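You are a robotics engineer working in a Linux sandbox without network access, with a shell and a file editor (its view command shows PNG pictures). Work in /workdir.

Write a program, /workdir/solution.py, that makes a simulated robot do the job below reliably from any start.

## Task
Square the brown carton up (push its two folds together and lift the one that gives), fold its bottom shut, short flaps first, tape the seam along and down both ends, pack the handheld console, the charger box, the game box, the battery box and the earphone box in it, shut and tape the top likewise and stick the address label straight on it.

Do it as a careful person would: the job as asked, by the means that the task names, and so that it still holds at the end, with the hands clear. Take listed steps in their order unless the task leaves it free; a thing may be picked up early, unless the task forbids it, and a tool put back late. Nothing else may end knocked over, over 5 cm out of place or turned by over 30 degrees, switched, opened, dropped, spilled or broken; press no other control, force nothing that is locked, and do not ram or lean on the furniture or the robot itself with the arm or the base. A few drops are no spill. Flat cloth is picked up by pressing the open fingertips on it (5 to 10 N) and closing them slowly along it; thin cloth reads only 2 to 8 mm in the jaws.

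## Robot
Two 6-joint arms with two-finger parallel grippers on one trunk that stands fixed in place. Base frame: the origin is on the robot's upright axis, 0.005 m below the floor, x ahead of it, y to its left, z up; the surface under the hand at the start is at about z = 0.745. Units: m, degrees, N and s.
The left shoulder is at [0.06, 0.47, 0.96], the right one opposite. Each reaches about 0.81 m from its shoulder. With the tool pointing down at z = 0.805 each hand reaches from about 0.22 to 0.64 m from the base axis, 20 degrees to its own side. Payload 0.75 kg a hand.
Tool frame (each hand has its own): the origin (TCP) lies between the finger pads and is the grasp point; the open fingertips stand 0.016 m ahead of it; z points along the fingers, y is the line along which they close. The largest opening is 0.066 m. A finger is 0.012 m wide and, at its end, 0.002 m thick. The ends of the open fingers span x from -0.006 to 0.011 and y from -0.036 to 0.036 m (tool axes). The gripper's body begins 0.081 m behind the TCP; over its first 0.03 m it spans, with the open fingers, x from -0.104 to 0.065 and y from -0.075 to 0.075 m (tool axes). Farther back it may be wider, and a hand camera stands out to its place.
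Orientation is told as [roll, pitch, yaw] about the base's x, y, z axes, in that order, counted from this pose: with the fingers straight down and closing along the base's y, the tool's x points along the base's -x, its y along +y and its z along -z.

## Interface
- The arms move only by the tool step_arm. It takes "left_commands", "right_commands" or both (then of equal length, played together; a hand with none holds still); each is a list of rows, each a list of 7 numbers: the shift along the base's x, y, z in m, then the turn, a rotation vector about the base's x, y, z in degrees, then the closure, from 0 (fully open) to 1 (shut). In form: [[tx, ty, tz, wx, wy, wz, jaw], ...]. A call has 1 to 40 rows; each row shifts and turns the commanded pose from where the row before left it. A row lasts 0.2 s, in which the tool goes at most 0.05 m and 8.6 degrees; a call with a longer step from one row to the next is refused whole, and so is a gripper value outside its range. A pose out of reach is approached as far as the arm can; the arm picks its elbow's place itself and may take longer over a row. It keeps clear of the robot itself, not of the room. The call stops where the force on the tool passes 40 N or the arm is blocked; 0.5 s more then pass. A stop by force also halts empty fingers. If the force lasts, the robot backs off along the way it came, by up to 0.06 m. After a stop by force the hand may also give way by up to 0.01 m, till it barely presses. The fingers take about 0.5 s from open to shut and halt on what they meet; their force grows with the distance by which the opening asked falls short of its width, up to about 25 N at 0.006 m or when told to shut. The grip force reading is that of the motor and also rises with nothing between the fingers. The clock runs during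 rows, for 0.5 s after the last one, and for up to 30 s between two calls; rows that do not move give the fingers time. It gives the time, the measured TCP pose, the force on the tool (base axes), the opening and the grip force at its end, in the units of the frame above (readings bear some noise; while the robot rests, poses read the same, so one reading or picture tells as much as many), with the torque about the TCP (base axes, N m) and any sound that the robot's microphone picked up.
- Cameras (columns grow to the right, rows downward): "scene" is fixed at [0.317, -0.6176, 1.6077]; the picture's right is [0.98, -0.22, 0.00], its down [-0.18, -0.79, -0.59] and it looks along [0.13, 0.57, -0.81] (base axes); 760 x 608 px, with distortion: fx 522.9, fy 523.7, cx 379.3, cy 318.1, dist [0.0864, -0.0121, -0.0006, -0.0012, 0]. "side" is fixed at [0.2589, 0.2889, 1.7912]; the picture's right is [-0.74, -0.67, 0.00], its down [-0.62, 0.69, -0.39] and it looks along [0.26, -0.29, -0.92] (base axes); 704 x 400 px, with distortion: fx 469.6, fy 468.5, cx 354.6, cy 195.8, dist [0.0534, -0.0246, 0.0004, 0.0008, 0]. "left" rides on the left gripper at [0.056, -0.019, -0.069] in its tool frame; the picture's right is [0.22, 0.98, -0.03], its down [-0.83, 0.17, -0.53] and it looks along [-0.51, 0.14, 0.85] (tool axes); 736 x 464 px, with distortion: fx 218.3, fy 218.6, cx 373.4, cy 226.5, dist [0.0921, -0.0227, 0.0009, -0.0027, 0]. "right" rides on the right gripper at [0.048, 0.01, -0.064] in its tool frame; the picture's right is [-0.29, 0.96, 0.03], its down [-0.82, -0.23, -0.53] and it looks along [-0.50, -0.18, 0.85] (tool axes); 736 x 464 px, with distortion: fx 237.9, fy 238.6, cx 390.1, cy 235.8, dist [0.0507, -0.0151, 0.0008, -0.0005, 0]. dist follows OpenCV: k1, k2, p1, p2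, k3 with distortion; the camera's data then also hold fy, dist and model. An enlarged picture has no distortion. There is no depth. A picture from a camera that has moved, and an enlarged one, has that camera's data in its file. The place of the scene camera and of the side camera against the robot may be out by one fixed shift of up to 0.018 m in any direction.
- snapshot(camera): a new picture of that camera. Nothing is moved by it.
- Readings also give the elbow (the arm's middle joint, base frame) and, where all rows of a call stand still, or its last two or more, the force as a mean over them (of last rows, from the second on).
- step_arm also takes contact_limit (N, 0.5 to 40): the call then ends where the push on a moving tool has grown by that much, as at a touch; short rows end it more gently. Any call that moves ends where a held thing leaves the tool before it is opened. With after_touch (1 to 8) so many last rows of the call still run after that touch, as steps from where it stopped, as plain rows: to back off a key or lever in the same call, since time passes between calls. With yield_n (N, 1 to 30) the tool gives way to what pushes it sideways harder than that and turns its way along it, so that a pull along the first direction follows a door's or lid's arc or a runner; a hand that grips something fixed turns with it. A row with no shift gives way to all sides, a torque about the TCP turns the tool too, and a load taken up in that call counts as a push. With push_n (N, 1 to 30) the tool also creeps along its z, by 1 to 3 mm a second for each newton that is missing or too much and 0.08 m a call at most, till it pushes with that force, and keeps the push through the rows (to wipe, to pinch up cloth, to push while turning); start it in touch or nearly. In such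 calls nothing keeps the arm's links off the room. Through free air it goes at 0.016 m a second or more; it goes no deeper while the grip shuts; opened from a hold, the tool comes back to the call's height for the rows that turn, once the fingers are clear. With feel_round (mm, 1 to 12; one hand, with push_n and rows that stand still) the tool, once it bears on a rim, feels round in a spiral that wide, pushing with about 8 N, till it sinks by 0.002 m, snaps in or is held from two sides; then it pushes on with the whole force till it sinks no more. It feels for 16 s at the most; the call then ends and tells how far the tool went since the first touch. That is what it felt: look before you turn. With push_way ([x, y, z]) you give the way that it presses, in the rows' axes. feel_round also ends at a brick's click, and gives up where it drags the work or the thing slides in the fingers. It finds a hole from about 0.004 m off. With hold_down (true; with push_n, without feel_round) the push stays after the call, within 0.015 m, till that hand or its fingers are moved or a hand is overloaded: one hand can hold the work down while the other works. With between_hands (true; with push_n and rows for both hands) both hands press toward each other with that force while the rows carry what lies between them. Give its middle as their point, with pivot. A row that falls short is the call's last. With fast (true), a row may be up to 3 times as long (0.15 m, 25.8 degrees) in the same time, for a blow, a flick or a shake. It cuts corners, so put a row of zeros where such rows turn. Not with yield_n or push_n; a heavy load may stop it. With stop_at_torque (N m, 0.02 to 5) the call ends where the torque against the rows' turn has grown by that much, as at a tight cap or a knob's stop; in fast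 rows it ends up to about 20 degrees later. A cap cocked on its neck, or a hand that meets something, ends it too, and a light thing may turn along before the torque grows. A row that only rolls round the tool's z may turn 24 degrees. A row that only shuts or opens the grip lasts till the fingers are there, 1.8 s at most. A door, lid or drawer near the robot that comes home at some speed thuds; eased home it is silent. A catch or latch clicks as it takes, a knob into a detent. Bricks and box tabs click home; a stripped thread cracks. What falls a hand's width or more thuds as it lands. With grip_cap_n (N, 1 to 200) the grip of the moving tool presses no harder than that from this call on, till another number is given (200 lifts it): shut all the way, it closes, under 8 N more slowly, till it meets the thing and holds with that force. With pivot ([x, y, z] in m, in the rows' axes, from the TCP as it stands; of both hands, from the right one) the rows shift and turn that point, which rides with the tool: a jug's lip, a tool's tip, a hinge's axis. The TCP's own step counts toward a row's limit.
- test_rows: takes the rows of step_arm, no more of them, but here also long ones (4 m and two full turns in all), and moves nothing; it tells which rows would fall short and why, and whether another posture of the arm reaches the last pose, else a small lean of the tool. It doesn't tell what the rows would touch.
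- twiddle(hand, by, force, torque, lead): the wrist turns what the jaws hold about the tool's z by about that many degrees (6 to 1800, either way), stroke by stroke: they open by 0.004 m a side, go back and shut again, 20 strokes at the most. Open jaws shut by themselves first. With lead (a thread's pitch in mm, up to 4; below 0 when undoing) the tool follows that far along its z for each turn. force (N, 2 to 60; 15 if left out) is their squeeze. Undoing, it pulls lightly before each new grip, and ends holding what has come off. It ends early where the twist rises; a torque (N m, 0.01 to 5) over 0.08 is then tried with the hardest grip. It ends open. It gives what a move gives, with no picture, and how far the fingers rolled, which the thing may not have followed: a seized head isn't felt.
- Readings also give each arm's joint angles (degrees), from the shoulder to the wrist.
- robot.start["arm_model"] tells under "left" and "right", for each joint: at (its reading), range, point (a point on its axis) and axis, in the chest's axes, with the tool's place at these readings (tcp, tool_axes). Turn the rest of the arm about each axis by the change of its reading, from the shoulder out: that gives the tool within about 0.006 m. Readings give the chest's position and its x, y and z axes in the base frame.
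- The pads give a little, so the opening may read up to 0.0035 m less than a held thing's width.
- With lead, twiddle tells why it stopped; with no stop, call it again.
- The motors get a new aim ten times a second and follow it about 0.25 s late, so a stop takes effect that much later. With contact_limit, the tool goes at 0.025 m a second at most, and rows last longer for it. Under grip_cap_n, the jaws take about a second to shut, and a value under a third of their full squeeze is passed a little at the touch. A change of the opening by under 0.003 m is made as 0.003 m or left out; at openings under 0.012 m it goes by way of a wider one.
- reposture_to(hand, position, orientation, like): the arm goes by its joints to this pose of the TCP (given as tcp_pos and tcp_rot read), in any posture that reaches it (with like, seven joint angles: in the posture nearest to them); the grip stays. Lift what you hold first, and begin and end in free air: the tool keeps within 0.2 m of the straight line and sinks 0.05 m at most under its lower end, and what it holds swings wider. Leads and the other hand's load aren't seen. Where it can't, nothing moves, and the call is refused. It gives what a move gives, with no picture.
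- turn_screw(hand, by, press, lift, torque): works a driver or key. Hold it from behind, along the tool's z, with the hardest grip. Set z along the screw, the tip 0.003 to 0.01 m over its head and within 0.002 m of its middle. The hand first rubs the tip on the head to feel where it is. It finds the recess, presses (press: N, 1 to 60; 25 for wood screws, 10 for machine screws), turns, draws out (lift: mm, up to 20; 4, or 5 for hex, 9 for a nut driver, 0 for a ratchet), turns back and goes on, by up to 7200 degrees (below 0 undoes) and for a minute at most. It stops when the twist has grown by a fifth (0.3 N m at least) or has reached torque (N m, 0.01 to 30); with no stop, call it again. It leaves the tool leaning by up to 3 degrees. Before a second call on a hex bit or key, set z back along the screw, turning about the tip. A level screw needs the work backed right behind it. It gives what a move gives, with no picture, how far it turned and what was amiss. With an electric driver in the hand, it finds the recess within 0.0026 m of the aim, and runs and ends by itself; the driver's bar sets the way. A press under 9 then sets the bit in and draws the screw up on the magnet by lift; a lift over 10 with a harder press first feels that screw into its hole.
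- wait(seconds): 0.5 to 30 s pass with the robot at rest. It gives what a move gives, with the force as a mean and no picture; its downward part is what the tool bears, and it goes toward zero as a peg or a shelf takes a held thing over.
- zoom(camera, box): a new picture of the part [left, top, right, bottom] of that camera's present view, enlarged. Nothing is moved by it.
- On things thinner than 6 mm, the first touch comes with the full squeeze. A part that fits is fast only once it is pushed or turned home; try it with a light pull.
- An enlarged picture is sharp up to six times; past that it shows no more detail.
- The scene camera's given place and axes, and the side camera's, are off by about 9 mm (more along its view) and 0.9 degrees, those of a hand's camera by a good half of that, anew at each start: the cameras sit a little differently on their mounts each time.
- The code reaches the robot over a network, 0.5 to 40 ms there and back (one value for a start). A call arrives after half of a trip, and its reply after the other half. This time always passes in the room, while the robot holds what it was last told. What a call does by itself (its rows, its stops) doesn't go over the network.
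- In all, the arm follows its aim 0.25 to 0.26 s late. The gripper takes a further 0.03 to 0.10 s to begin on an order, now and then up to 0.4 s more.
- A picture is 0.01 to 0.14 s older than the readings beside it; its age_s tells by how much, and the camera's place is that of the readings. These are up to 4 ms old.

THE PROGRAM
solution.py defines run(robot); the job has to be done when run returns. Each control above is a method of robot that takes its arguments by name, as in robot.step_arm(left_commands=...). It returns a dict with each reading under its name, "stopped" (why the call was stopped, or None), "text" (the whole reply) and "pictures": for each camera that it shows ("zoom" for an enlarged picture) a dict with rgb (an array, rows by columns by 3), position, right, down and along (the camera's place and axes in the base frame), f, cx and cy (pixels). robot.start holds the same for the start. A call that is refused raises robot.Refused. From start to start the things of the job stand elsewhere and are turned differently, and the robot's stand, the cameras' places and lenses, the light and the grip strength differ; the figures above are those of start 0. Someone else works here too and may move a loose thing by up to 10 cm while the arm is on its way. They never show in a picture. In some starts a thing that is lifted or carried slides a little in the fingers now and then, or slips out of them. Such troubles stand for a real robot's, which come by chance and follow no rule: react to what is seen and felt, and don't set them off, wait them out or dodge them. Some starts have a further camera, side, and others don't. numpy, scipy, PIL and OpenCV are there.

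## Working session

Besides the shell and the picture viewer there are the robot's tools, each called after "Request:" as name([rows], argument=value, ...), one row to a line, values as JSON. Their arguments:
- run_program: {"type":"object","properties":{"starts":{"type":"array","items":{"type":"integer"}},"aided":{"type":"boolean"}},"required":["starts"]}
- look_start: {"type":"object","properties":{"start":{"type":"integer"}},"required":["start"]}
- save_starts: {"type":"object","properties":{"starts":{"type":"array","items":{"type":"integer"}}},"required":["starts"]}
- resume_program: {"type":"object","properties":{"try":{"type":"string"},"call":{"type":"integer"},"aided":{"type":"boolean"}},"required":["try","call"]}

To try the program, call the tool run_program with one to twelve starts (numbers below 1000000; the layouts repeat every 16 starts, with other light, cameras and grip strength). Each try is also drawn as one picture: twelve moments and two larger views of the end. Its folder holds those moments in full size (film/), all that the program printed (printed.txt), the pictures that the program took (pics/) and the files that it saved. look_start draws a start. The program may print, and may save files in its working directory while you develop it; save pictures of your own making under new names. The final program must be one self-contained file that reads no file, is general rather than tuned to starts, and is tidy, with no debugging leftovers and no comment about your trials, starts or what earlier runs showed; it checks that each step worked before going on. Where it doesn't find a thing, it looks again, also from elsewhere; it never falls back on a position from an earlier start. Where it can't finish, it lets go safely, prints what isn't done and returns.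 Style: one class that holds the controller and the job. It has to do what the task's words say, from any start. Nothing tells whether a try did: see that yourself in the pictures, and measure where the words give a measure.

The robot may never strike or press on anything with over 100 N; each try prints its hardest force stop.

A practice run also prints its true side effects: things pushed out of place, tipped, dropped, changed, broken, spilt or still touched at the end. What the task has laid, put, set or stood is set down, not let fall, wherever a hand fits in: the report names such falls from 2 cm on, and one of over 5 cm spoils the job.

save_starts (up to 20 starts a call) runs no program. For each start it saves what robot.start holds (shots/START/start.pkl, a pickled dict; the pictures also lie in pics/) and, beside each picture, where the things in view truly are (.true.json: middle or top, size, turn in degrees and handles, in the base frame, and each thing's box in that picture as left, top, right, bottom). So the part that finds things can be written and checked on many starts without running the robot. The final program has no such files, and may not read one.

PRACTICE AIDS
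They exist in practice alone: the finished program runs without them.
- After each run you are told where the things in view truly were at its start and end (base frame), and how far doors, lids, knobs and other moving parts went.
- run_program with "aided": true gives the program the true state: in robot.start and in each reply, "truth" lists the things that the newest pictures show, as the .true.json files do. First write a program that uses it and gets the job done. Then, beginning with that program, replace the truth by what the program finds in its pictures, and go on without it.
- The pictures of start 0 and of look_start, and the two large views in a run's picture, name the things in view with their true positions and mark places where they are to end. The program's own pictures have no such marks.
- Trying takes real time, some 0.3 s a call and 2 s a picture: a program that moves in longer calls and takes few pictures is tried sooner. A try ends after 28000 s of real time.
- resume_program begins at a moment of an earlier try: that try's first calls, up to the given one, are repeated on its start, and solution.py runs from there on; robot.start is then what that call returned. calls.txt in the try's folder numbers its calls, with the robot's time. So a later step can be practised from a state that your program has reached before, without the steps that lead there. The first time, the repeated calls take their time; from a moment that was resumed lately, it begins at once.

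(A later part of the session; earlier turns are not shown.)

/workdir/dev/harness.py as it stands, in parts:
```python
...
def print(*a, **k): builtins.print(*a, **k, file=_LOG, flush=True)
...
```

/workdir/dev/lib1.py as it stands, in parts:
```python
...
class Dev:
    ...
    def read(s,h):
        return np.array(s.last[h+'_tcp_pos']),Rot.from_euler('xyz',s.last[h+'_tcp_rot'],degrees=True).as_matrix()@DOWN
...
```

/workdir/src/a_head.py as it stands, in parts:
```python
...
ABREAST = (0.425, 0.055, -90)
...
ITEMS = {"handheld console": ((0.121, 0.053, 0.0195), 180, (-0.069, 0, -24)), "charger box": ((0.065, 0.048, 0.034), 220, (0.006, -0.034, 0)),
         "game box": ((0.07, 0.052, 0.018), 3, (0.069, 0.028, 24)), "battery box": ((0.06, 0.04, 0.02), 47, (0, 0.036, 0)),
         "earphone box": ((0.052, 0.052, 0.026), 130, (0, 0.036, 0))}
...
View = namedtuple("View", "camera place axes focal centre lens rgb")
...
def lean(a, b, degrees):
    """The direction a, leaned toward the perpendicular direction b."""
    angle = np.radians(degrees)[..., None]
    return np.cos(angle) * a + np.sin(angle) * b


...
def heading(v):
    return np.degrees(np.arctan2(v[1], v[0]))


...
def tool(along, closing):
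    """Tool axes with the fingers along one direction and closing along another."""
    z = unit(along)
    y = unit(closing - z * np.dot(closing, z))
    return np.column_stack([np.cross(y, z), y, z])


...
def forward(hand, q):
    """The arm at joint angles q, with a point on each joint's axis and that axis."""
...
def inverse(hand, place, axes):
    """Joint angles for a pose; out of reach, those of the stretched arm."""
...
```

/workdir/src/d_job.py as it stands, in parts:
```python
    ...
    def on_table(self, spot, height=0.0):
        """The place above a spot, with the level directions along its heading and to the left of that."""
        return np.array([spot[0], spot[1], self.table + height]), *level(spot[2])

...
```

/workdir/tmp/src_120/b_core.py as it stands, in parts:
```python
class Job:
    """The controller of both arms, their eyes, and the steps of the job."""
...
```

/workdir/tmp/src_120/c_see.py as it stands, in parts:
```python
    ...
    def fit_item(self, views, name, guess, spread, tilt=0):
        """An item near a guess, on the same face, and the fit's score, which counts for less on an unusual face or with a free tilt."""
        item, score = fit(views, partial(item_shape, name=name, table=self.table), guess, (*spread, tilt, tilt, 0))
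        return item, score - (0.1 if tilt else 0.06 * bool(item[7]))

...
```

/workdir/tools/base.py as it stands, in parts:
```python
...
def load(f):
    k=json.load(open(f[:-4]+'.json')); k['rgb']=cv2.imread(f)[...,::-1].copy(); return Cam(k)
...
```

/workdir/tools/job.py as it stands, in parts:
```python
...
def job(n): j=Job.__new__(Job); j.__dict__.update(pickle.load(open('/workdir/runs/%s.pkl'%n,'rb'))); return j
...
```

View /workdir/tmp/v.png

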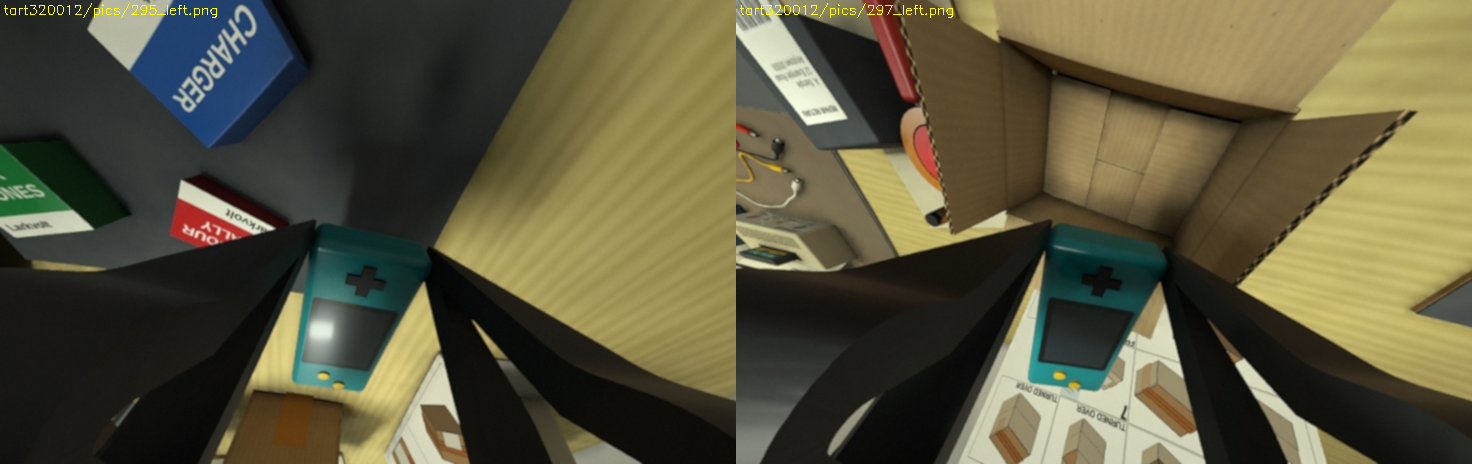

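```bash
cd /workdir; cat tmp/q7.py; cat src/a2_sight.py | sed -n 1,210p
```

```text
import re,glob,sys
for f in sorted(sum((glob.glob(f'runs/{p}/log.txt') for p in sys.argv[1:]),[])):
    L=open(f).read().split('\n')
    t=[re.search(r'table ([\d.]+) ([\d.]+)',l) for l in L if ' table ' in l and 'wall' in l]
    for i,l in enumerate(L):
        m=re.match(r'  clasp the (game|handheld)',l)
        if m and 'MISHAP' not in ''.join(L[i:i+7]):
            o=[re.search(r'l (\[.*?\] err \[.*?\] F \[.*?\] w[\d.]+)',k) for k in L[i+4:i+6]]
            ins=next((k for k in L[i:i+30] if k.startswith('  inside')),'')
            print(f[5:-8],m[1][:4],*[x and x[1] for x in o],ins[9:], sep=' | ')
def facing_view(view, at, half):
    """The view as a lens without distortion would give it that looks straight at a place, with a pixel to each mm there."""
    axes = tool(at - view.place, view.axes[:, 1])
    rgb, seen = resample(view, grid(at, *axes.T[:2], half, half, 0.001))
    return View(view.camera, view.place, axes, (1000 * np.linalg.norm(at - view.place),) * 2, (1000 * half,) * 2, [0] * 4, rgb * seen[..., None])


def edge_fields(view):
    """For each of the blurs, how clearly an edge runs through each pixel, as a complex number at twice the edge's angle."""
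    logs = np.log(cv2.GaussianBlur(view.rgb.astype(np.float32), None, 1) + 15)
    logs += 1.5 * (logs - logs.mean(2, keepdims=True))
    slope = cv2.Sobel(logs, -1, 0, 1) - 1j * cv2.Sobel(logs, -1, 1, 0)
    field = (slope ** 2).mean(2) / ((np.abs(slope) ** 2).mean(2) + FAINT ** 2)
    field *= cv2.erode(view.rgb.any(2).astype(np.uint8), np.ones((11, 11)), borderValue=0)
    field = np.dstack([field.real, field.imag])
    fields = {blur: np.hypot(blur, 1.5) / 1.5 * (cv2.GaussianBlur(field, None, blur) - cv2.blur(field, (6 * blur + 13,) * 2)) for blur in BLURS}
    return {blur: np.pad(field[1:-1, 1:-1] @ np.complex64([1, 1j]), 1) for blur, field in fields.items()}


def unhidden(view, plates, points):
    """Which points no plate (a parallelogram, by its corners) hides from a view."""
    sides = np.stack([plates[:, 1] - plates[:, 0], plates[:, 3] - plates[:, 0], view.place - plates[:, 0]], 1)
    near = points + 0.004 * unit(view.place - points)
    local = np.einsum("...pi,pij->...pj", near[..., None, :] - plates[:, 0], np.linalg.pinv(sides))
    return ~((local[..., 2] < 0) & (np.abs(local[..., :2] / (1 - local[..., 2:]) - 0.5) < 0.49).all(-1)).any(-1)


def edges_of(plates):
    return np.stack([plates, np.roll(plates, -1, -2)], -2).reshape(len(plates), -1, 2, 3)


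def fit(views, shape, guess, spread):
    """The parameters of a shape under which its edges best match those in the views, and how well they do (0 to 1).

    The shape turns rows of parameters into line segments and the plates that hide them."""
    rng, guess, spread = np.random.default_rng(0), np.array(guess, float), np.array(spread, float)
    lines = shape(np.vstack([guess, guess + np.diag(spread) / 100]))[0]
    lever = 100 * np.abs(lines[1:] - lines[0]).max((1, 2, 3))
    middle, lengths = lines[0].mean((0, 1)), np.linalg.norm(lines[0, :, 1] - lines[0, :, 0], axis=1)
    views = [facing_view(view, middle, round(np.linalg.norm(lines[0] - middle, axis=2).max() + spread[0] + 0.02, 2)) for view in views]
    fields = [edge_fields(view) for view in views]
    counts = np.ceil(200 * lengths / lengths.sum()).astype(int)
    line, share = np.repeat(np.arange(len(counts)), counts), np.float32(np.concatenate([(np.arange(n) + rng.uniform(0.2, 0.8)) / n for n in counts]))

    def scores(tries, blur):
        lines, plates = shape(tries)
        points = lines[0, line, 0] + share[:, None] * (lines[0, line, 1] - lines[0, line, 0])
        total, weight = 0, 0
        for view, field in zip(views, fields):
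            shown = unhidden(view, plates[0], points)
            local = np.float32((lines - view.place) @ view.axes)
            ends = (local[..., 0] + 1j * local[..., 1]) * np.float32(view.focal[0]) / np.maximum(local[..., 2], 0.01)
            run = ends[..., 1] - ends[..., 0]
            pixels = ends[:, line[shown], 0] + share[shown] * run[:, line[shown]]
            row, column = (np.clip(part + np.float32(view.centre[0] + 0.5), 0, len(view.rgb) - 1).astype(np.int32) for part in (pixels.imag, pixels.real))
            total += (field[blur][row, column] * ((run.conj() / (np.abs(run) + 1e-3)) ** 2)[:, line[shown]]).real.sum(1)
            weight += view.rgb[row[0], column[0]].any(1).sum()
        return total / max(weight, 1)

    best, count = guess[None], int(np.clip(np.prod(lever[:3] / 0.007), 1000, 16000))
    tries = guess + spread * rng.uniform(-1, 1, (count, len(guess))) * np.minimum(rng.uniform(0, 6, (count, 1)), 1)
    for blur, step, keep in ROUNDS:
        tries = np.vstack([best, np.clip(tries, guess - spread, guess + spread)])
        score = scores(tries, blur)
        order = np.argsort(-score)
        cells = np.round((tries[order] - guess)[:, :3] / np.maximum(spread[:3], 1e-9) * lever[:3] / (step / 1000))
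        best = tries[order[np.sort(np.unique(cells, axis=0, return_index=True)[1])[:keep]]]
        noise = rng.standard_t(1.5, (400, len(guess))) * (rng.random((400, len(guess))) < 3 / (len(guess) + 1))
        tries = best[np.arange(400) % len(best)] + noise * spread * np.minimum(step / 1000 / np.maximum(lever, 1e-9), 0.5)
    return best[0], score.max()


def placed(rows, points, height=0.0):
    """Points in a thing's own axes (one set for each row, or one for all) at the spots with which the rows begin."""
    axes = np.stack([*level(rows[:, 2]), np.tile(Z, (len(rows), 1))], 1)
    flat = np.reshape(points, (len(points), -1, 3)) @ axes + (rows[:, :3] * [1, 1, 0] + np.multiply.outer(height, Z))[:, None]
    return flat.reshape(len(rows), *np.shape(points)[1:])


def swept(start, end, by):
    """The plates that segments sweep."""
    return np.stack(np.broadcast_arrays(start, end, end + by, start + by), -2)


def block(low, high):
    """The top and the sides of an upright block."""
    ring = np.array([[low[0], low[1], low[2]], [high[0], low[1], low[2]], [high[0], high[1], low[2]], [low[0], high[1], low[2]]], float)
    rise = (high[2] - low[2]) * Z
    return np.vstack([[ring + rise], swept(ring, np.roll(ring, -1, 0), rise)])


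def circle(middle, radius, count=18):
    ring = middle + radius * level(np.linspace(0, 360, count + 1))[0]
    return np.stack([ring[:-1], ring[1:]], 1)


def sleeve_shape(rows, rim):
    """The carton as it lies on one wall: x, y, heading, the angle of the side walls, and the table's height."""
    rise = 0.152 * lean(X, Z, np.maximum(rows[:, 3], 2))[:, None] + 0.002 * Z
    start = 0.111 * np.outer([-1, 1, 1, -1], X) + rise * np.array([[0], [0], [1], [1]]) + np.outer([3, 3, 3, 7], Z) / 1000
    end = np.roll(start, -1, 1)
    inset = 0.004 * unit(end - start)
    walls = placed(rows, swept(start - DEEP / 2 * Y, end - DEEP / 2 * Y, DEEP * Y), rows[:, 4])
    plates = placed(rows, swept(start + inset - 0.126 * Y, end - inset - 0.126 * Y, (rim + 0.077) * Y), rows[:, 4])
    slots = np.stack([plates[:, 3, ::3], plates[:, 3, ::3] * 0.7 + plates[:, 3, ::-3] * 0.3], 2)
    return np.hstack([edges_of(plates), edges_of(walls)[:, 8::2], slots, slots]), plates


def carton_shape(rows, table, rim):
    """The standing carton: x, y, heading, shear, and the angles of the near, far, left and right flap."""
    along, across = np.tile(X, (len(rows), 1)), level(rows[:, 3])[1]
    ring = np.stack([a * (LONG / 2 + 0.001) * along + b * (SHORT / 2 + 0.002) * across for a, b in ((-1, -1), (-1, 1), (1, 1), (1, -1))], 1) + rim * Z
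    start, end = ring[:, [0, 2, 1, 3]], ring[:, [1, 3, 2, 0]]
    hinge = unit(end - start)
    flaps = swept(start + 0.004 * hinge, end - 0.004 * hinge, FLAP * lean(Z, np.cross(hinge, Z), np.clip(rows[:, 4:], -90, 90)))
    flaps[:, :2] -= 0.003 * Z
    plates = placed(rows, np.hstack([swept(start, end, -rim * Z), flaps]), table)
    return edges_of(plates), plates


def item_shape(rows, name, table):
    """An item: x, y, heading, its size as a share of the usual one, the height of its foot, its roll and pitch, and the face that it lies on."""
    plates, sizes = block((-0.5, -0.5, -0.5), (0.5, 0.5, 0.5)), np.outer(rows[:, 3] / rows[0, 3], size_of(name, rows[0]))
    if "console" in name and not rows[0, 7]:
        plates = np.vstack([plates * [1, 1, 0.7], *[plates[:1] * SCREEN] * 2])
    tilted = plates * sizes[:, None, None] @ turn(-rows[:, 5:] * [1, 1, 0])[:, None]
    plates = placed(rows, tilted, table + rows[:, 4] + sizes[:, 2] / 2)
    return edges_of(plates), plates


def gun_body():
    """The gun's lines and plates in its own axes."""
    handle, hub = block((-0.153, -0.027, -0.015), (-0.024, -0.007, 0.015)), block(ROLL - 0.046, ROLL + [0.046, 0.046, 0.02])[:1]
    roll, roller = circle(ROLL + 0.024 * Z, 0.054), circle(ROLLER + 0.026 * Z, 0.012, 10)
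    tape = swept(np.array([[0.085, 0.0335, -0.024]]), np.array([0.131, -0.056, -0.024]), 0.048 * Z)
    lines = [edges_of(np.vstack([handle[:1], handle[:1] - 0.03 * Z, tape])[None])[0], roll, roll - 0.048 * Z, circle(ROLL + 0.024 * Z, 0.0375), roller, roller]
    return np.vstack(lines), np.vstack([handle, tape, hub, hub - 0.04 * Z, swept(roll[:, 0], roll[:, 1], -0.048 * Z)])


def feeder_body():
    """The lines and plates of the feeder with its label, in the label's axes."""
    label = block((-LABEL[0] / 2, -LABEL[1] / 2, 0), (LABEL[0] / 2, LABEL[1] / 2, 0))[:1]
    feeder = block((-0.026, -0.058, -0.075), (0.084, 0.058, -0.003))
    return edges_of(np.vstack([label, label, label, feeder[:1]])[None])[0], np.vstack([label, feeder])


def fingers_body():
    """The lines and plates of the open fingers, in the tool's axes."""
    corners = np.array([[[x, side * (0.033 + y), -back] for x, y in ((-half, inner), (half, inner), (half, outer), (-half, outer))]
                        for back, half, inner, outer in ((0, 0.002, 0, 0.003), (0.07, 0.026, 0.005, 0.029)) for side in (-1, 1)])
    tips, roots = corners[:2], corners[2:]
    return np.stack([tips, roots], 2).reshape(-1, 2, 3), swept(tips[:, 0], tips[:, 1], -0.07 * Z)


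def rigid_shape(body, rows):
    """A rigid body that lies level: x, y, heading and height."""
    return [placed(rows, part[None], rows[:, 3]) for part in body]


def without(view, corners):
    """The view with a convex body blacked out."""
    pixels = project(view, corners[(corners - view.place) @ view.axes[:, 2] > 0.01])
    return view._replace(rgb=cv2.fillConvexPoly(view.rgb.copy(), cv2.convexHull(np.int32(pixels)), 0)) if len(pixels) else view


def without_fingers(view, arm, width):
    back = np.linspace(0, 0.09, 30)[:, None]
    for side in (-1, 1):
        finger = np.vstack([(x * (0.006 + 0.33 * back) * X + side * (width / 2 + y) * Y - back * Z) for x in (-1, 1) for y in (0.08 * back - 0.001, 0.003 + 0.6 * back)])
        view = without(view, arm.place + finger @ arm.axes.T)
    return view


def hue_match(rgb, hue):
    """How strongly each pixel has a hue."""
    hues, saturation, value = cv2.split(cv2.cvtColor(np.float32(rgb / 255), cv2.COLOR_RGB2HSV))
    return np.exp(-(wrap(hues - hue) / 20) ** 2) * saturation ** 3 * np.clip(value * 10 - 1, 0, 1)


def patches(views, hue, middle, half, count):
    """The places (x, y) of the strongest patches of a hue in a level rectangle."""
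    points = grid(middle, X, Y, *half, 0.003)
    strength = sum(hue_match(rgb, hue) * seen for rgb, seen in (resample(view, points) for view in views))
    strength = cv2.GaussianBlur(strength, None, 6) - cv2.GaussianBlur(strength, None, 16)
    peaks = (strength == cv2.dilate(strength, np.ones((25, 25)))) & (strength >= 0.4 * strength.max())
    return points[peaks][np.argsort(-strength[peaks])[:count], :2]


def loose_shape(body, place, axes, rows):
    """A rigid body in the air: its shift and turn, in its own axes, from a pose."""
    turned = (axes @ turn(rows[:, 3:])).transpose(0, 2, 1)[:, None]
    return [(place + rows[:, :3] @ axes.T)[:, None, None] + part @ turned for part in body]


def label_shape(rows):
    """A label that droops from its near end: x, y and heading as if it lay level, its height, its droop and its roll."""
    slopes = rows[:, 4:5] * (1 - np.linspace(1, 0, 6) ** 3)
    spine = np.cumsum(np.pad(LABEL[0] / 6 * lean(X, -Z, slopes), ((0, 0), (1, 0), (0, 0))), 1) - LABEL[0] / 2 * X
    across = LABEL[1] * lean(Y, -Z, rows[:, 5:6])
    plates = placed(rows, swept(spine[:, :-1] - across / 2, spine[:, 1:] - across / 2, across), rows[:, 3])
    return edges_of(plates)[:, [3, 21, *range(0, 24, 2)]], plates


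def tape_contrast(view, places, normals, across):
    """By how much the colour at places along a strip differs from that on both sides of it; NaN where the view does not show them."""
    rgb, seen = resample(view, places[:, None] + np.add.outer([-0.042, 0, 0.042], np.linspace(-0.01, 0.01, 9)).reshape(-1, 1) * across)
    bands = np.log(rgb.reshape(len(places), 3, -1, 3).mean(2) + 15)
    bands += 1.5 * (bands - bands.mean(2, keepdims=True))
    shown = (seen & rgb.any(2) & (rgb[..., 1] < 245)).all(1) & (np.sum(unit(view.place - places) * normals, 1) > 0.15)
    return np.where(shown, np.linalg.norm(bands[:, ::2] - bands[:, 1:2], axis=2).min(1), np.nan)
```

```bash
cd /workdir && sed -n 120,260p dev/harness.py; cat tools/job.py; cat tools/mc.py
```

```text
    def withdraw(s):
        print('  MISHAP', s.n, sys.exc_info()[1]); s.show(); s.peek(at=(s.pose('left').place + s.pose('right').place) / 2, half=.3, cameras=s.fixed); Job.withdraw(s)
    def see_label_at(s, *a):
        s.subject = 'hanging'; o = Job.see_label_at(s, *a); t = s.spot('address label', 90)
        print('  hanging', None if o is None else r(o, K4[:3], 1), None if t is None else r(t[:3] - s.label_spot(), K4[:3]), scores(), '#%d' % s.nl); return o
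    def clasp(s, hand, what, width, *a):
        if DRY: s.expect = width
        Job.clasp(s, hand, what, width, *a); print('  clasp', what, r([width, s.width(hand)], 1e3, 1))
    def release(s, hand):
        Job.release(s, hand); s.expect = 0
    def see_rest(s):
        if DRY:
            next(s.looks(s.on_table(ABREAST, .09)[0], .2, BOTH_EYES)); s.upright = not s.upright; s.rim = LOW if s.taped[TALL] else TALL; s.carton = np.r_[ABREAST, np.zeros(5)]; return
        s.subject = 'rest'; Job.see_rest(s); s.tell(*(('stands', s.carton, s.true_carton(), K8) if s.upright else ('lies', s.sleeve, s.true_sleeve(), K8[:4])))
    def see_tape(s):
        CONTRAST.clear(); Job.see_tape(s); print('  tape', s.taped[s.rim], *[''.join('%x' % min(15, int(c * 10)) if c == c else '.' for c in cs) for cs in CONTRAST], '#%d' % s.nl)
        if DRY: s.taped[s.rim] = True
    def stow(s, name):
        Job.stow(s, name)
        if DRY: s.packed[name] = s.items[name]
    def see_packing(s):
        old = dict(s.packed)
        if DRY: s.keepitems, s.items = s.items, {}
        Job.see_packing(s); m, e, l = s.on_table(s.carton)
        print('  inside', *['%s%s/%d' % (n[:3], r(np.array([e, l, Z]) @ (s.ever[n]['centre'] - m), 1e3), s.ever[n]['tilt']) for n in s.packed if n not in old and n in s.ever])
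    def see_sleeve(s, *a, **k):
        Job.see_sleeve(s, *a, **k); s.tell('sleeve t%.1f' % (1e3 * s.table), s.sleeve, s.true_sleeve(), K8[:4])
    def see_carton(s, *a, **k):
        Job.see_carton(s, *a, **k); s.tell('carton', s.carton, None if DRY else s.true_carton(), K8)
    def see_gun(s, *a, **k):
        Job.see_gun(s, *a, **k); s.tell('gun', s.gun, s.spot('red tape gun'), K4)
    def see_label(s, *a, **k):
        Job.see_label(s, *a, **k); s.tell('label', s.label, s.spot('address label', 90), K4)
    def item_error(s, n, it):
        t = s.spot(n); return None if t is None else r([*(it[:2] - t[:2]), wrap(it[2] - t[2], 90 if 'ear' in n else 180), s.table + it[4] + size_of(n, it)[2] / 2 - t[3]], K4)
    def see_items(s, *a):
        s.subject = 'items'
        if DRY:
            old = s.__dict__.get('keepitems', {}); T = lambda n, t: np.array([*t['centre'][:2], t['yaw'], t['size'][0] / ITEMS[n][0][0], .008, 0, 0, 0])
            for t in SWEEPS[0]: s.fly(s.vantage('left', np.array([.2 + .3 * t[0], .21 + .5 * t[1], 1.13]), np.r_[t, .76]))
            s.items = {n: old.get(n, T(n, s.ever[n])) for n in ITEMS if n not in s.packed}; return
        Job.see_items(s, *a); print('  items', *['%s%s%s' % (n[:3], '*' * int(it[7]) + ('~%d,%d' % tuple(it[5:7]) if it[5] else ''), s.item_error(n, it)) for n, it in s.items.items()], scores(), '#%d' % s.nl)
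    def fit_item(s, views, name, spot, spread, *a):
        o = Job.fit_item(s, views, name, spot, spread, *a)
        if spread[2] < 30: print('  item', name, r(o[0], [1e3, 1e3, 1, 100, 1e3, 1, 1, 1]), s.item_error(name, o[0]), scores())
        return o
    def drag(s, name, spot):
        print('  drag', name, s.items[name][:3], spot); Job.drag(s, name, spot); s.items[name][:3] = spot
    def true_held(s):
        g = s.T.get('red tape gun')
        if not g or DRY: return None
        p, R = s.pose('right')[:2]; G = (g['centre'] - p) @ R; H = (g['handles'][0] - p) @ R; A = s.held[1]
        return G, Rotation.align_vectors([H - G], [A @ [-.094, -.0172, 0]])[0].as_matrix() @ A
    def see_gun_in_hand(s):
        s.subject = 'held'; old = s.held; Job.see_gun_in_hand(s); D = lambda t, u: t and (r((t[0] - u[0]) @ u[1], 1e3), r(turn_of(t[1] @ u[1].T) @ u[1], 1, 1))
        print('  held', D(s.held, old), 'true-seen', D(s.true_held(), s.held), scores())
    def state(s):
        o = Dev.state(s)
        if 'label' in s.stage: t = s.T.get('address label'); return t and '%s %s %s %s' % (t['centre'], t['yaw'], t['tilt'], t['foot_top_z'])
        if s.load['right'] > 3 and s.true_held():
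            G, A = s.true_held(); p, R = s.pose('right')[:2]; c = s.true_carton(); m, e, l = s.on_table(s.carton if c is None else c, s.rim)
            o = 'roller %s slip %s box %s' % (r(np.array([e, l, Z]) @ (p + R @ (G + A @ ROLLER) - m), 1e3), r(turn_of(A @ s.held[1].T) @ s.held[1]), None if c is None else r(c * [1e3, 1e3, 1, 1, 1, 1, 1, 1]))
        return o

def drive(s, stages, first=None, last=None, verbose=()):
    names = [n for n, _ in stages]
    try:
        for n, f in stages[names.index(first) if first else 0: names.index(last) + 1 if last else None]:
            s.stage = n; s.verbose = n in verbose and not DRY; s.save(n); f()
        s.save('end')
    except Exception: print('\n'.join(l[:200] for l in traceback.format_exc().split('\n')[3:] if l[:3] != '   ')); s.show()

def chain(s):
    return list(zip('survey table open square stand short1 slide1 long1 tape1 flip splay items pack short2 slide3 long2 tape2 label tidy'.split(), [f for _, f in s.steps()]))
K4 = np.array([1e3, 1e3, 1, 1e3]); K8 = np.array([1e3, 1e3, 1, 1, 1, 1, 1, 1])
DRY = bool(os.environ.get('DRY')); QUICK = False
"""exec: job('RUN/stage') gives an offline Job"""
import pickle
exec(''.join(open('/workdir/src/%s.py'%n).read() for n in 'a_head a2_sight b_core c_see d_job'.split()))
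np.set_printoptions(precision=3,suppress=True,linewidth=220)
def job(n): j=Job.__new__(Job); j.__dict__.update(pickle.load(open('/workdir/runs/%s.pkl'%n,'rb'))); return j
box=lambda x,y,z:[[a,b,-c] for a in np.linspace(*x,3) for b in np.linspace(*y,9) for c in z]
BODY=np.array(box((-.02,.02),(-.076,.076),(.095,.115))+box((.045,.065),(-.02,.02),(.09,.11))+box((-.113,-.06),(-.025,.025),(.11,.155))+box((-.03,.03),(-.03,.03),(.15,.2,.25)))
def gap(P,Q):
    o,a,b=Q[:,0],Q[:,1]-Q[:,0],Q[:,3]-Q[:,0]; D=P[:,None]-o; c=lambda v:np.clip((D*v).sum(-1)/np.maximum((v*v).sum(-1),1e-9),0,1)[...,None]*v
    return np.linalg.norm(D-c(a)-c(b),axis=-1).min()
"""mc.py N seed : kinematic Monte Carlo of pack_next with moved items"""
import sys,os,glob,pickle,numpy as np
os.environ['DRY']='1'; os.chdir('/workdir/tmp'); G={'__name__':'sol'}; exec(compile(open('/workdir/solution.py').read(),'/workdir/solution.py','exec'),G); globals().update({k:v for k,v in G.items() if k not in('print','__name__')})
st=pickle.load(open('/workdir/shots/0/start.pkl','rb')); J=[]
class R:
    start=st
    def __getattr__(s,n):
        def out(**k):
            o=dict(st,pictures=dict(st['pictures'],zoom=st['pictures']['scene'])); j=J[0]
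            for h in HANDS:
                a=forward(h,j.goal[h]-j.offset[h]); o[h+'_tcp_pos']=a.place-TIP*a.axes[:,2]; o[h+'_tcp_rot']=Rotation.from_matrix(a.axes@DOWN).as_euler('xyz',degrees=True); o[h+'_width']=getattr(j,'expect',0) or .066*(1-j.jaw[h])
            return o
        return out
runs={int(f.split('start')[1].split('/')[0])%16:f[14:-4] for f in sorted(glob.glob('/workdir/runs/*/pack.pkl')) if f[14:17]>='089' and os.path.exists(f[:-8]+'table.pkl')}
play=Job.play; L={}
def spy(j,paths):
    qs=[j.goal['left']]+[p[0] for p in paths.get('left',[])]; who=[f.name for f in traceback.extract_stack() if f.name in('drag','pick','stow','looks','see_items')][0]
    for q,p in zip(qs[1:],paths.get('left',[])):
        a=forward('left',q); H=a.place+p[2]*.0014+HULL@a.axes.T
        for k,v in (('bench',(H[:,::2]-(.205,.83)).max(1).min()),('wall',j.gap_to_wall(H)),('arm',j.gap_to_wall(np.array([a.wrist,a.elbow]))-.04)):
            if v<L.get(k,(0.002,))[0]: L[k]=(round(v,3),who)
    play(j,paths)
Job.play=spy; rng=np.random.default_rng(int(sys.argv[2])); bad=0; nd=[]
for n in range(int(sys.argv[1])):
    lay=list(runs)[rng.integers(len(runs))]; j=Aided(R(),runs[lay]); J[:]=[j]; j.call('wait'); name=list(ITEMS)[rng.integers(5)]; it=j.items[name]
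    if j.__dict__.get('wall') is None: continue
    it[:2]+=rng.uniform(0,.1)*level(rng.uniform(0,360))[0][:2]; it[2]=rng.uniform(-90,90); j.items={name:it}
    if j.gap_to_wall(np.c_[outline(it,size_of(name,it)),np.zeros(25)])<0.005 or it[0]<.22: continue
    j.dragged=[name]*int(os.environ.get('N',0)); L.clear(); p0=it[:3].copy(); err=''
    try:
        for k in range(5):
            j.pack_next(); next(j.looks(j.on_table(j.carton,.1)[0],.2,BOTH_EYES))
            if j.packed: break
        else: err='stuck'
    except RuntimeError as e: err=str(e)+' '+[f.name for f in traceback.extract_tb(sys.exc_info()[2])][-4]
    nd.append(k)
    if err or L: bad+=1; print(lay,name[:4],p0.round(3),'wall %.3f'%j.gap_to_wall(np.r_[p0[:2],0]),k,err,{k:(float(v[0]),v[1]) for k,v in L.items()})
print(sorted(runs),bad,len(nd),np.bincount(nd))
```

```bash
cd /workdir && python3 - <<'E'
import glob,re,numpy as np,collections
D=collections.defaultdict(list)
for f in sorted(glob.glob('runs/*/log.txt')):
    if f[5:8]<'095': continue
    for l in open(f):
        if l.startswith('  inside'):
            for m in re.finditer(r'(\w+)\[(-?\d+), (-?\d+), (-?\d+)\]/(\d+)',l): D[m[1]].append((f[5:8],)+tuple(map(int,m.groups()[1:])))
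for k,v in D.items(): print(k,len(v),' '.join('%d,%d'%(x[1],x[2]) for x in v))
E
python3 - <<'E'
exec(open('/workdir/tools/job.py').read())
j=job('119_start6010/pack')
for name,(size,hue,(along,aside,tilt)) in ITEMS.items():
  print(name)
  for dy in (-.024,-.012,0):
    o=[]
    for dx in (-.024,0,.012,.024):
      w=[]
      for dyaw in (-7.7,0,7.7):
        for table in (.735,.755):
          j.table=table
          middle,e,across=j.on_table(np.add(ABREAST,(dx,dy,dyaw)),max(.006,size[2]-.016))
          over=lambda along,height,tilt,share=1.0:(middle + along * e + share * aside * across + height * Z, tool(lean(-Z, e, tilt), -e))
          w+=[[inverse('left',*p)[2] for p in [over(-0.03, 0.21, 15, 0), over(-0.01, 0.15, 0, 0.3), over(0.95 * along, 0.105, tilt, 0.6), over(along, .064, tilt),over(along,.004,tilt)]]]
      o.append(np.min(w,0).astype(int).tolist())
    print('  ',dy,o)
E
```

```text
han 55 -71,1 -74,-2 -66,-6 -72,-2 -70,-3 -73,-5 -70,-1 -64,-1 -67,3 -70,4 -68,-7 -80,7 -77,4 -68,2 -65,-1 -68,-5 -68,-9 -69,-6 -71,-1 -72,-5 -64,3 -53,-1 -70,1 -69,4 -76,3 -74,3 -70,1 -63,-2 -66,-4 -72,-4 -73,-2 -73,6 -70,-4 -68,3 -64,-2 -63,-3 -68,2 -64,-2 -69,-4 -68,2 -75,-2 -70,-1 -69,2 -76,2 -72,-1 -65,-4 -75,-5 -70,-6 -69,1 -70,2 -64,-2 -76,0 -68,0 -70,7 -71,-3
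cha 54 1,-28 3,-32 4,-38 1,-36 -1,-36 -1,-36 -1,-30 5,-38 3,-31 1,-33 1,-40 3,-30 -1,-30 6,-33 4,-36 -2,-43 1,-36 0,-32 0,-36 6,-32 9,-36 2,-32 0,-28 4,-31 4,-27 0,-32 5,-32 2,-39 -1,-37 -2,-36 2,-29 1,-37 0,-32 6,-32 7,-30 1,-32 7,-36 3,-36 1,-31 2,-33 0,-36 2,-30 0,-33 1,-35 4,-31 -2,-38 1,-36 1,-32 -1,-30 3,-34 1,-35 3,-33 0,-26 0,-38
gam 55 69,23 70,21 72,14 71,23 74,17 68,17 72,21 76,18 70,22 72,22 72,24 -18,6 73,23 68,23 75,20 72,16 76,13 70,15 73,18 70,16 75,21 55,4 70,22 71,25 71,20 71,24 69,21 77,21 73,12 71,18 68,21 69,27 73,15 72,19 78,20 78,18 73,21 75,17 71,13 70,22 69,19 70,19 69,21 76,21 70,20 75,23 65,18 70,20 72,19 70,31 75,27 72,29 71,27 70,37 69,28
bat 52 -1,43 -1,37 0,31 2,37 -1,36 -2,37 -1,42 4,35 -3,39 -206,82 0,45 -49,-28 -2,43 4,38 4,36 -1,31 1,35 -4,41 1,35 4,37 1,43 0,42 1,38 -2,43 0,42 2,33 0,37 -6,32 -5,43 0,29 -3,39 4,38 4,39 -2,42 5,34 -1,34 -3,37 -1,37 1,37 -1,40 -1,36 -1,37 5,39 -6,35 0,38 0,40 -3,46 4,38 2,40 2,39 -1,44 0,34
ear 51 -1,42 1,37 1,29 1,38 0,35 -5,33 -1,42 5,38 -1,38 -1,38 -4,38 0,42 0,40 -3,44 3,38 0,34 1,31 2,35 -3,37 0,37 4,35 -2,38 2,42 1,41 0,46 -2,41 1,31 0,33 -3,36 -4,40 0,31 -3,38 4,39 5,34 0,35 -1,41 0,37 -2,35 2,38 0,39 0,38 2,36 -5,35 1,36 -2,40 -1,41 4,37 2,38 -1,38 -3,45 -2,32
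handheld console
   -0.024 [[62, 48, 41, 47, 49], [55, 38, 28, 37, 39], [51, 32, 11, 30, 33], [46, 21, 11, 15, 23]]
   -0.012 [[66, 53, 47, 53, 54], [59, 45, 37, 44, 46], [55, 39, 30, 38, 40], [50, 32, 17, 31, 34]]
   0 [[69, 58, 53, 57, 59], [62, 50, 44, 49, 51], [58, 45, 38, 45, 47], [54, 40, 31, 39, 41]]
charger box
   -0.024 [[60, 50, 52, 59, 62], [52, 41, 44, 52, 56], [48, 35, 39, 48, 52], [43, 27, 32, 44, 48]]
   -0.012 [[63, 55, 57, 63, 66], [56, 47, 49, 57, 60], [52, 42, 45, 53, 57], [47, 36, 40, 49, 53]]
   0 [[67, 59, 61, 67, 70], [60, 52, 54, 61, 64], [56, 47, 50, 58, 61], [51, 42, 46, 54, 58]]
game box
   -0.024 [[62, 45, 54, 52, 54], [55, 33, 45, 42, 44], [51, 24, 40, 36, 38], [46, 11, 33, 27, 31]]
   -0.012 [[66, 50, 59, 56, 58], [59, 40, 51, 48, 50], [55, 34, 46, 42, 44], [50, 25, 40, 36, 38]]
   0 [[69, 55, 63, 61, 62], [62, 46, 55, 53, 54], [58, 41, 51, 48, 50], [54, 34, 46, 42, 44]]
battery box
   -0.024 [[62, 44, 41, 39, 43], [55, 31, 27, 21, 29], [51, 20, 11, 11, 11], [46, 11, 11, 11, 11]]
   -0.012 [[66, 49, 47, 45, 48], [59, 39, 36, 33, 37], [55, 32, 28, 22, 30], [50, 22, 11, 11, 11]]
   0 [[69, 54, 52, 50, 53], [62, 45, 43, 40, 44], [58, 39, 37, 33, 38], [54, 33, 29, 23, 30]]
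earphone box
   -0.024 [[62, 43, 41, 38, 43], [54, 30, 26, 20, 29], [50, 17, 11, 11, 11], [45, 11, 11, 11, 11]]
   -0.012 [[65, 48, 47, 45, 48], [58, 38, 36, 32, 37], [54, 31, 27, 21, 29], [49, 19, 11, 11, 11]]
   0 [[68, 53, 52, 50, 53], [61, 44, 42, 40, 44], [57, 39, 36, 33, 38], [53, 31, 28, 22, 30]]
```

```bash
cd /workdir && python3 - <<'E'
import glob,re
for f in sorted(glob.glob('runs/*/log.txt')):
    if f[5:8]<'100': continue
    t=open(f).read()
    m=re.search(r'== pack .*?== short2',t,re.S); n=re.search(r'== short2.*?== slide3',t,re.S); o=re.search(r'== slide3.*?== long2',t,re.S)
    if m and n and o:
        c=re.findall(r'  carton \[(\d+, -?\d+, -?\d+)',m[0])
        print(f[5:-8],c[0],'|',c[-1],'|',*[re.findall(r'  carton \[\d+, -?\d+, -?\d+, -?\d+, (\d+, \d+).*?err \[-?\d+, -?\d+, -?\d+, -?\d+, (-?\d+, -?\d+)',x[0])[-1:] for x in (n,o)])
E
```

```text
102_start49 434, 54, -93 | 433, 53, -93 | [('84, 84', '0, 0')] [('84, 87', '-1, 3')]
102_start50 428, 50, -94 | 427, 49, -94 | [('86, 85', '1, 0')] [('85, 87', '0, 2')]
102_start52 425, 53, -96 | 424, 52, -96 | [('83, 82', '-1, -2')] [('83, 84', '-1, 0')]
102_start55 428, 50, -92 | 429, 50, -93 | [('83, 87', '-2, 2')] [('85, 87', '0, 2')]
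104_start54 428, 53, -92 | 427, 53, -92 | [('84, 82', '-1, -2')] [('85, 87', '0, 3')]
104_start56 429, 56, -92 | 426, 55, -93 | [('85, 86', '0, 1')] [('86, 90', '1, 5')]
104_start59 428, 56, -93 | 430, 53, -92 | [('87, 85', '2, -1')] [('85, 88', '0, 3')]
104_start67 432, 71, -93 | 438, 44, -95 | [('87, 84', '2, 0')] [('86, 85', '2, 1')]
104_start69 434, 56, -91 | 434, 55, -92 | [('87, 83', '1, -2')] [('86, 85', '1, 0')]
105_start57 429, 58, -92 | 429, 58, -92 | [('87, 85', '2, -1')] [('85, 89', '0, 4')]
105_start58 433, 54, -93 | 433, 46, -93 | [('86, 84', '1, 0')] [('86, 89', '1, 4')]
105_start61 433, 58, -92 | 433, 54, -92 | [('85, 85', '0, 0')] [('85, 86', '0, 1')]
105_start64 429, 49, -94 | 429, 49, -94 | [('90, 85', '5, 0')] [('82, 87', '-3, 3')]
105_start83 427, 54, -93 | 427, 54, -93 | [('86, 84', '1, 0')] [('85, 85', '0, 1')]
106_start62 426, 52, -92 | 426, 52, -93 | [('86, 85', '1, 0')] [('84, 87', '0, 2')]
106_start63 430, 60, -94 | 430, 59, -94 | [('86, 85', '1, -1')] [('84, 87', '-1, 2')]
106_start65 425, 49, -94 | 424, 49, -95 | [('85, 83', '0, -1')] [('82, 85', '-3, 1')]
106_start71 430, 53, -92 | 429, 54, -93 | [('85, 84', '0, 0')] [('83, 87', '-2, 2')]
106_start72 432, 49, -92 | 432, 50, -93 | [('86, 85', '1, 0')] [('86, 86', '1, 1')]
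108_start114 423, 50, -94 | 422, 50, -95 | [('86, 84', '1, -1')] [('84, 85', '-1, 0')]
108_start116 426, 52, -92 | 424, 52, -93 | [('84, 84', '0, 0')] [('85, 86', '0, 2')]
108_start117 429, 55, -91 | 429, 55, -92 | [('85, 83', '0, -2')] [('85, 86', '0, 1')]
108_start123 426, 54, -93 | 426, 50, -93 | [('85, 85', '0, 0')] [('83, 89', '-1, 4')]
108_start134 434, 52, -91 | 433, 52, -91 | [('86, 84', '1, -1')] [('86, 86', '1, 1')]
110_start112 431, 51, -94 | 430, 52, -94 | [('86, 84', '1, -1')] [('83, 87', '-2, 3')]
110_start138 431, 51, -92 | 432, 43, -92 | [('85, 85', '0, 0')] [('85, 87', '0, 2')]
110_start139 423, 51, -94 | 424, 48, -94 | [('86, 85', '1, 0')] [('84, 88', '-1, 3')]
110_start140 434, 53, -92 | 433, 53, -93 | [('88, 83', '3, -2')] [('87, 86', '2, 1')]
110_start143 428, 51, -94 | 426, 51, -95 | [('86, 85', '1, 0')] [('85, 90', '0, 5')]
110_start150 426, 54, -94 | 425, 54, -94 | [('85, 86', '0, 2')] [('86, 87', '2, 3')]
119_start6001 425, 49, -95 | 425, 49, -95 | [('86, 86', '2, 1')] [('87, 86', '2, 2')]
119_start6002 428, 51, -92 | 428, 51, -93 | [('87, 83', '2, -2')] [('86, 85', '1, 0')]
119_start6010 428, 50, -94 | 427, 40, -94 | [('90, 85', '5, 1')] [('85, 90', '0, 6')]
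119_start6011 424, 51, -94 | 423, 50, -95 | [('90, 86', '5, 1')] [('84, 88', '-1, 3')]
119_start6013 436, 57, -92 | 435, 57, -92 | [('87, 85', '2, 0')] [('84, 88', '-1, 3')]
119_start6014 424, 49, -93 | 424, 50, -93 | [('87, 85', '2, 0')] [('84, 87', '-1, 3')]
```

```bash
cd /workdir && cat > tmp/q8.py <<'E'
exec(open('/workdir/tools/job.py').read())
import glob,time,sys
from multiprocessing import Pool
def one(f):
    d=pickle.load(open(f,'rb'))
    if len(d['views'])!=1 or d['views'][0][0]!='left': return
    a=forward('left',d['q']['left']); tb=d['state']['table']
    if a.place[2]>tb+.13: return
    v=View(*d['views'][0]); v=v._replace(rgb=cv2.imdecode(v.rgb,1))
    name=min((n for n in ITEMS if n in d['ever']),key=lambda n:np.linalg.norm(d['ever'][n]['centre'][:2]-a.place[:2])); t=d['ever'][name]
    if t['tilt']>5: return
    j=Job.__new__(Job); j.table=tb
    yaw=heading(a.axes[:,0]); g=np.array([*a.place[:2],yaw,t['size'][0]/ITEMS[name][0][0],t['centre'][2]-t['size'][2]/2-tb,0,0,0]); o=[]
    for sh in (0,.025,.05):
        gg=g.copy(); gg[:2]+=sh*a.axes[:2,0]
        t0=time.time(); (i1,s1),(i2,s2)=(j.fit_item([v],name,gg,(off,off,12,.02,.001)) for off in (.015,.1))
        o+=[s1,s2,np.linalg.norm((i2-i1)[:2])]
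    return f,name,o,time.time()-t0
F=[f for f in sorted(glob.glob('/workdir/runs/1[01]*/look_*_pack.pkl'))]
R=[x for x in Pool(8).map(one,F,8) if x]
pickle.dump(R,open('/workdir/tmp/q8.pkl','wb'))
for n in ITEMS:
    A=np.array([o for f,m,o,t in R if m==n]); print(n,len(A),np.mean([t for *_,t in R]).round(2))
    for k in (0,3,6): print('   narrow',np.percentile(A[:,k],[0,5,50,95,100]),'gain',np.percentile(A[:,k+1]-A[:,k],[0,5,50,95,100]),'pass old',(A[:,k]>.25).sum(),'new',((A[:,k]>.25)&(A[:,k]>A[:,k+1]-.05)).sum())
E
nproc; time python3 tmp/q8.py
```

```text
2
handheld console 46 0.43
   narrow [0.52  0.533 0.573 0.598 0.612] gain [-0.007 -0.005 -0.     0.004  0.005] pass old 46 new 46
   narrow [0.302 0.315 0.409 0.475 0.565] gain [0.013 0.1   0.17  0.271 0.29 ] pass old 46 new 1
   narrow [0.201 0.233 0.315 0.429 0.44 ] gain [0.103 0.116 0.254 0.351 0.408] pass old 40 new 0
charger box 47 0.43
   narrow [0.518 0.603 0.678 0.718 0.746] gain [-0.009 -0.004  0.001  0.007  0.01 ] pass old 47 new 47
   narrow [0.171 0.212 0.295 0.524 0.615] gain [0.057 0.124 0.38  0.475 0.523] pass old 37 new 0
   narrow [0.163 0.228 0.297 0.414 0.437] gain [0.205 0.221 0.369 0.468 0.491] pass old 33 new 0
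game box 45 0.43
   narrow [0.59  0.604 0.668 0.711 0.727] gain [-0.006 -0.005 -0.     0.005  0.009] pass old 45 new 45
   narrow [0.183 0.206 0.281 0.513 0.616] gain [0.043 0.125 0.388 0.461 0.525] pass old 35 new 1
   narrow [0.19  0.2   0.278 0.376 0.442] gain [0.281 0.292 0.376 0.458 0.512] pass old 33 new 0
battery box 43 0.43
   narrow [0.61  0.662 0.704 0.723 0.727] gain [-0.008 -0.008 -0.002  0.005  0.006] pass old 43 new 43
   narrow [0.184 0.227 0.299 0.527 0.657] gain [0.002 0.169 0.411 0.473 0.544] pass old 36 new 1
   narrow [0.14  0.185 0.271 0.41  0.482] gain [0.216 0.286 0.417 0.496 0.512] pass old 26 new 0
earphone box 54 0.43
   narrow [0.593 0.598 0.654 0.687 0.702] gain [-0.014 -0.008  0.001  0.006  0.013] pass old 54 new 54
   narrow [0.171 0.18  0.251 0.432 0.483] gain [0.138 0.174 0.401 0.49  0.505] pass old 28 new 0
   narrow [0.171 0.204 0.271 0.345 0.432] gain [0.194 0.269 0.364 0.46  0.475] pass old 38 new 0
real	0m42.955s
user	1m18.825s
sys	0m5.477s
```

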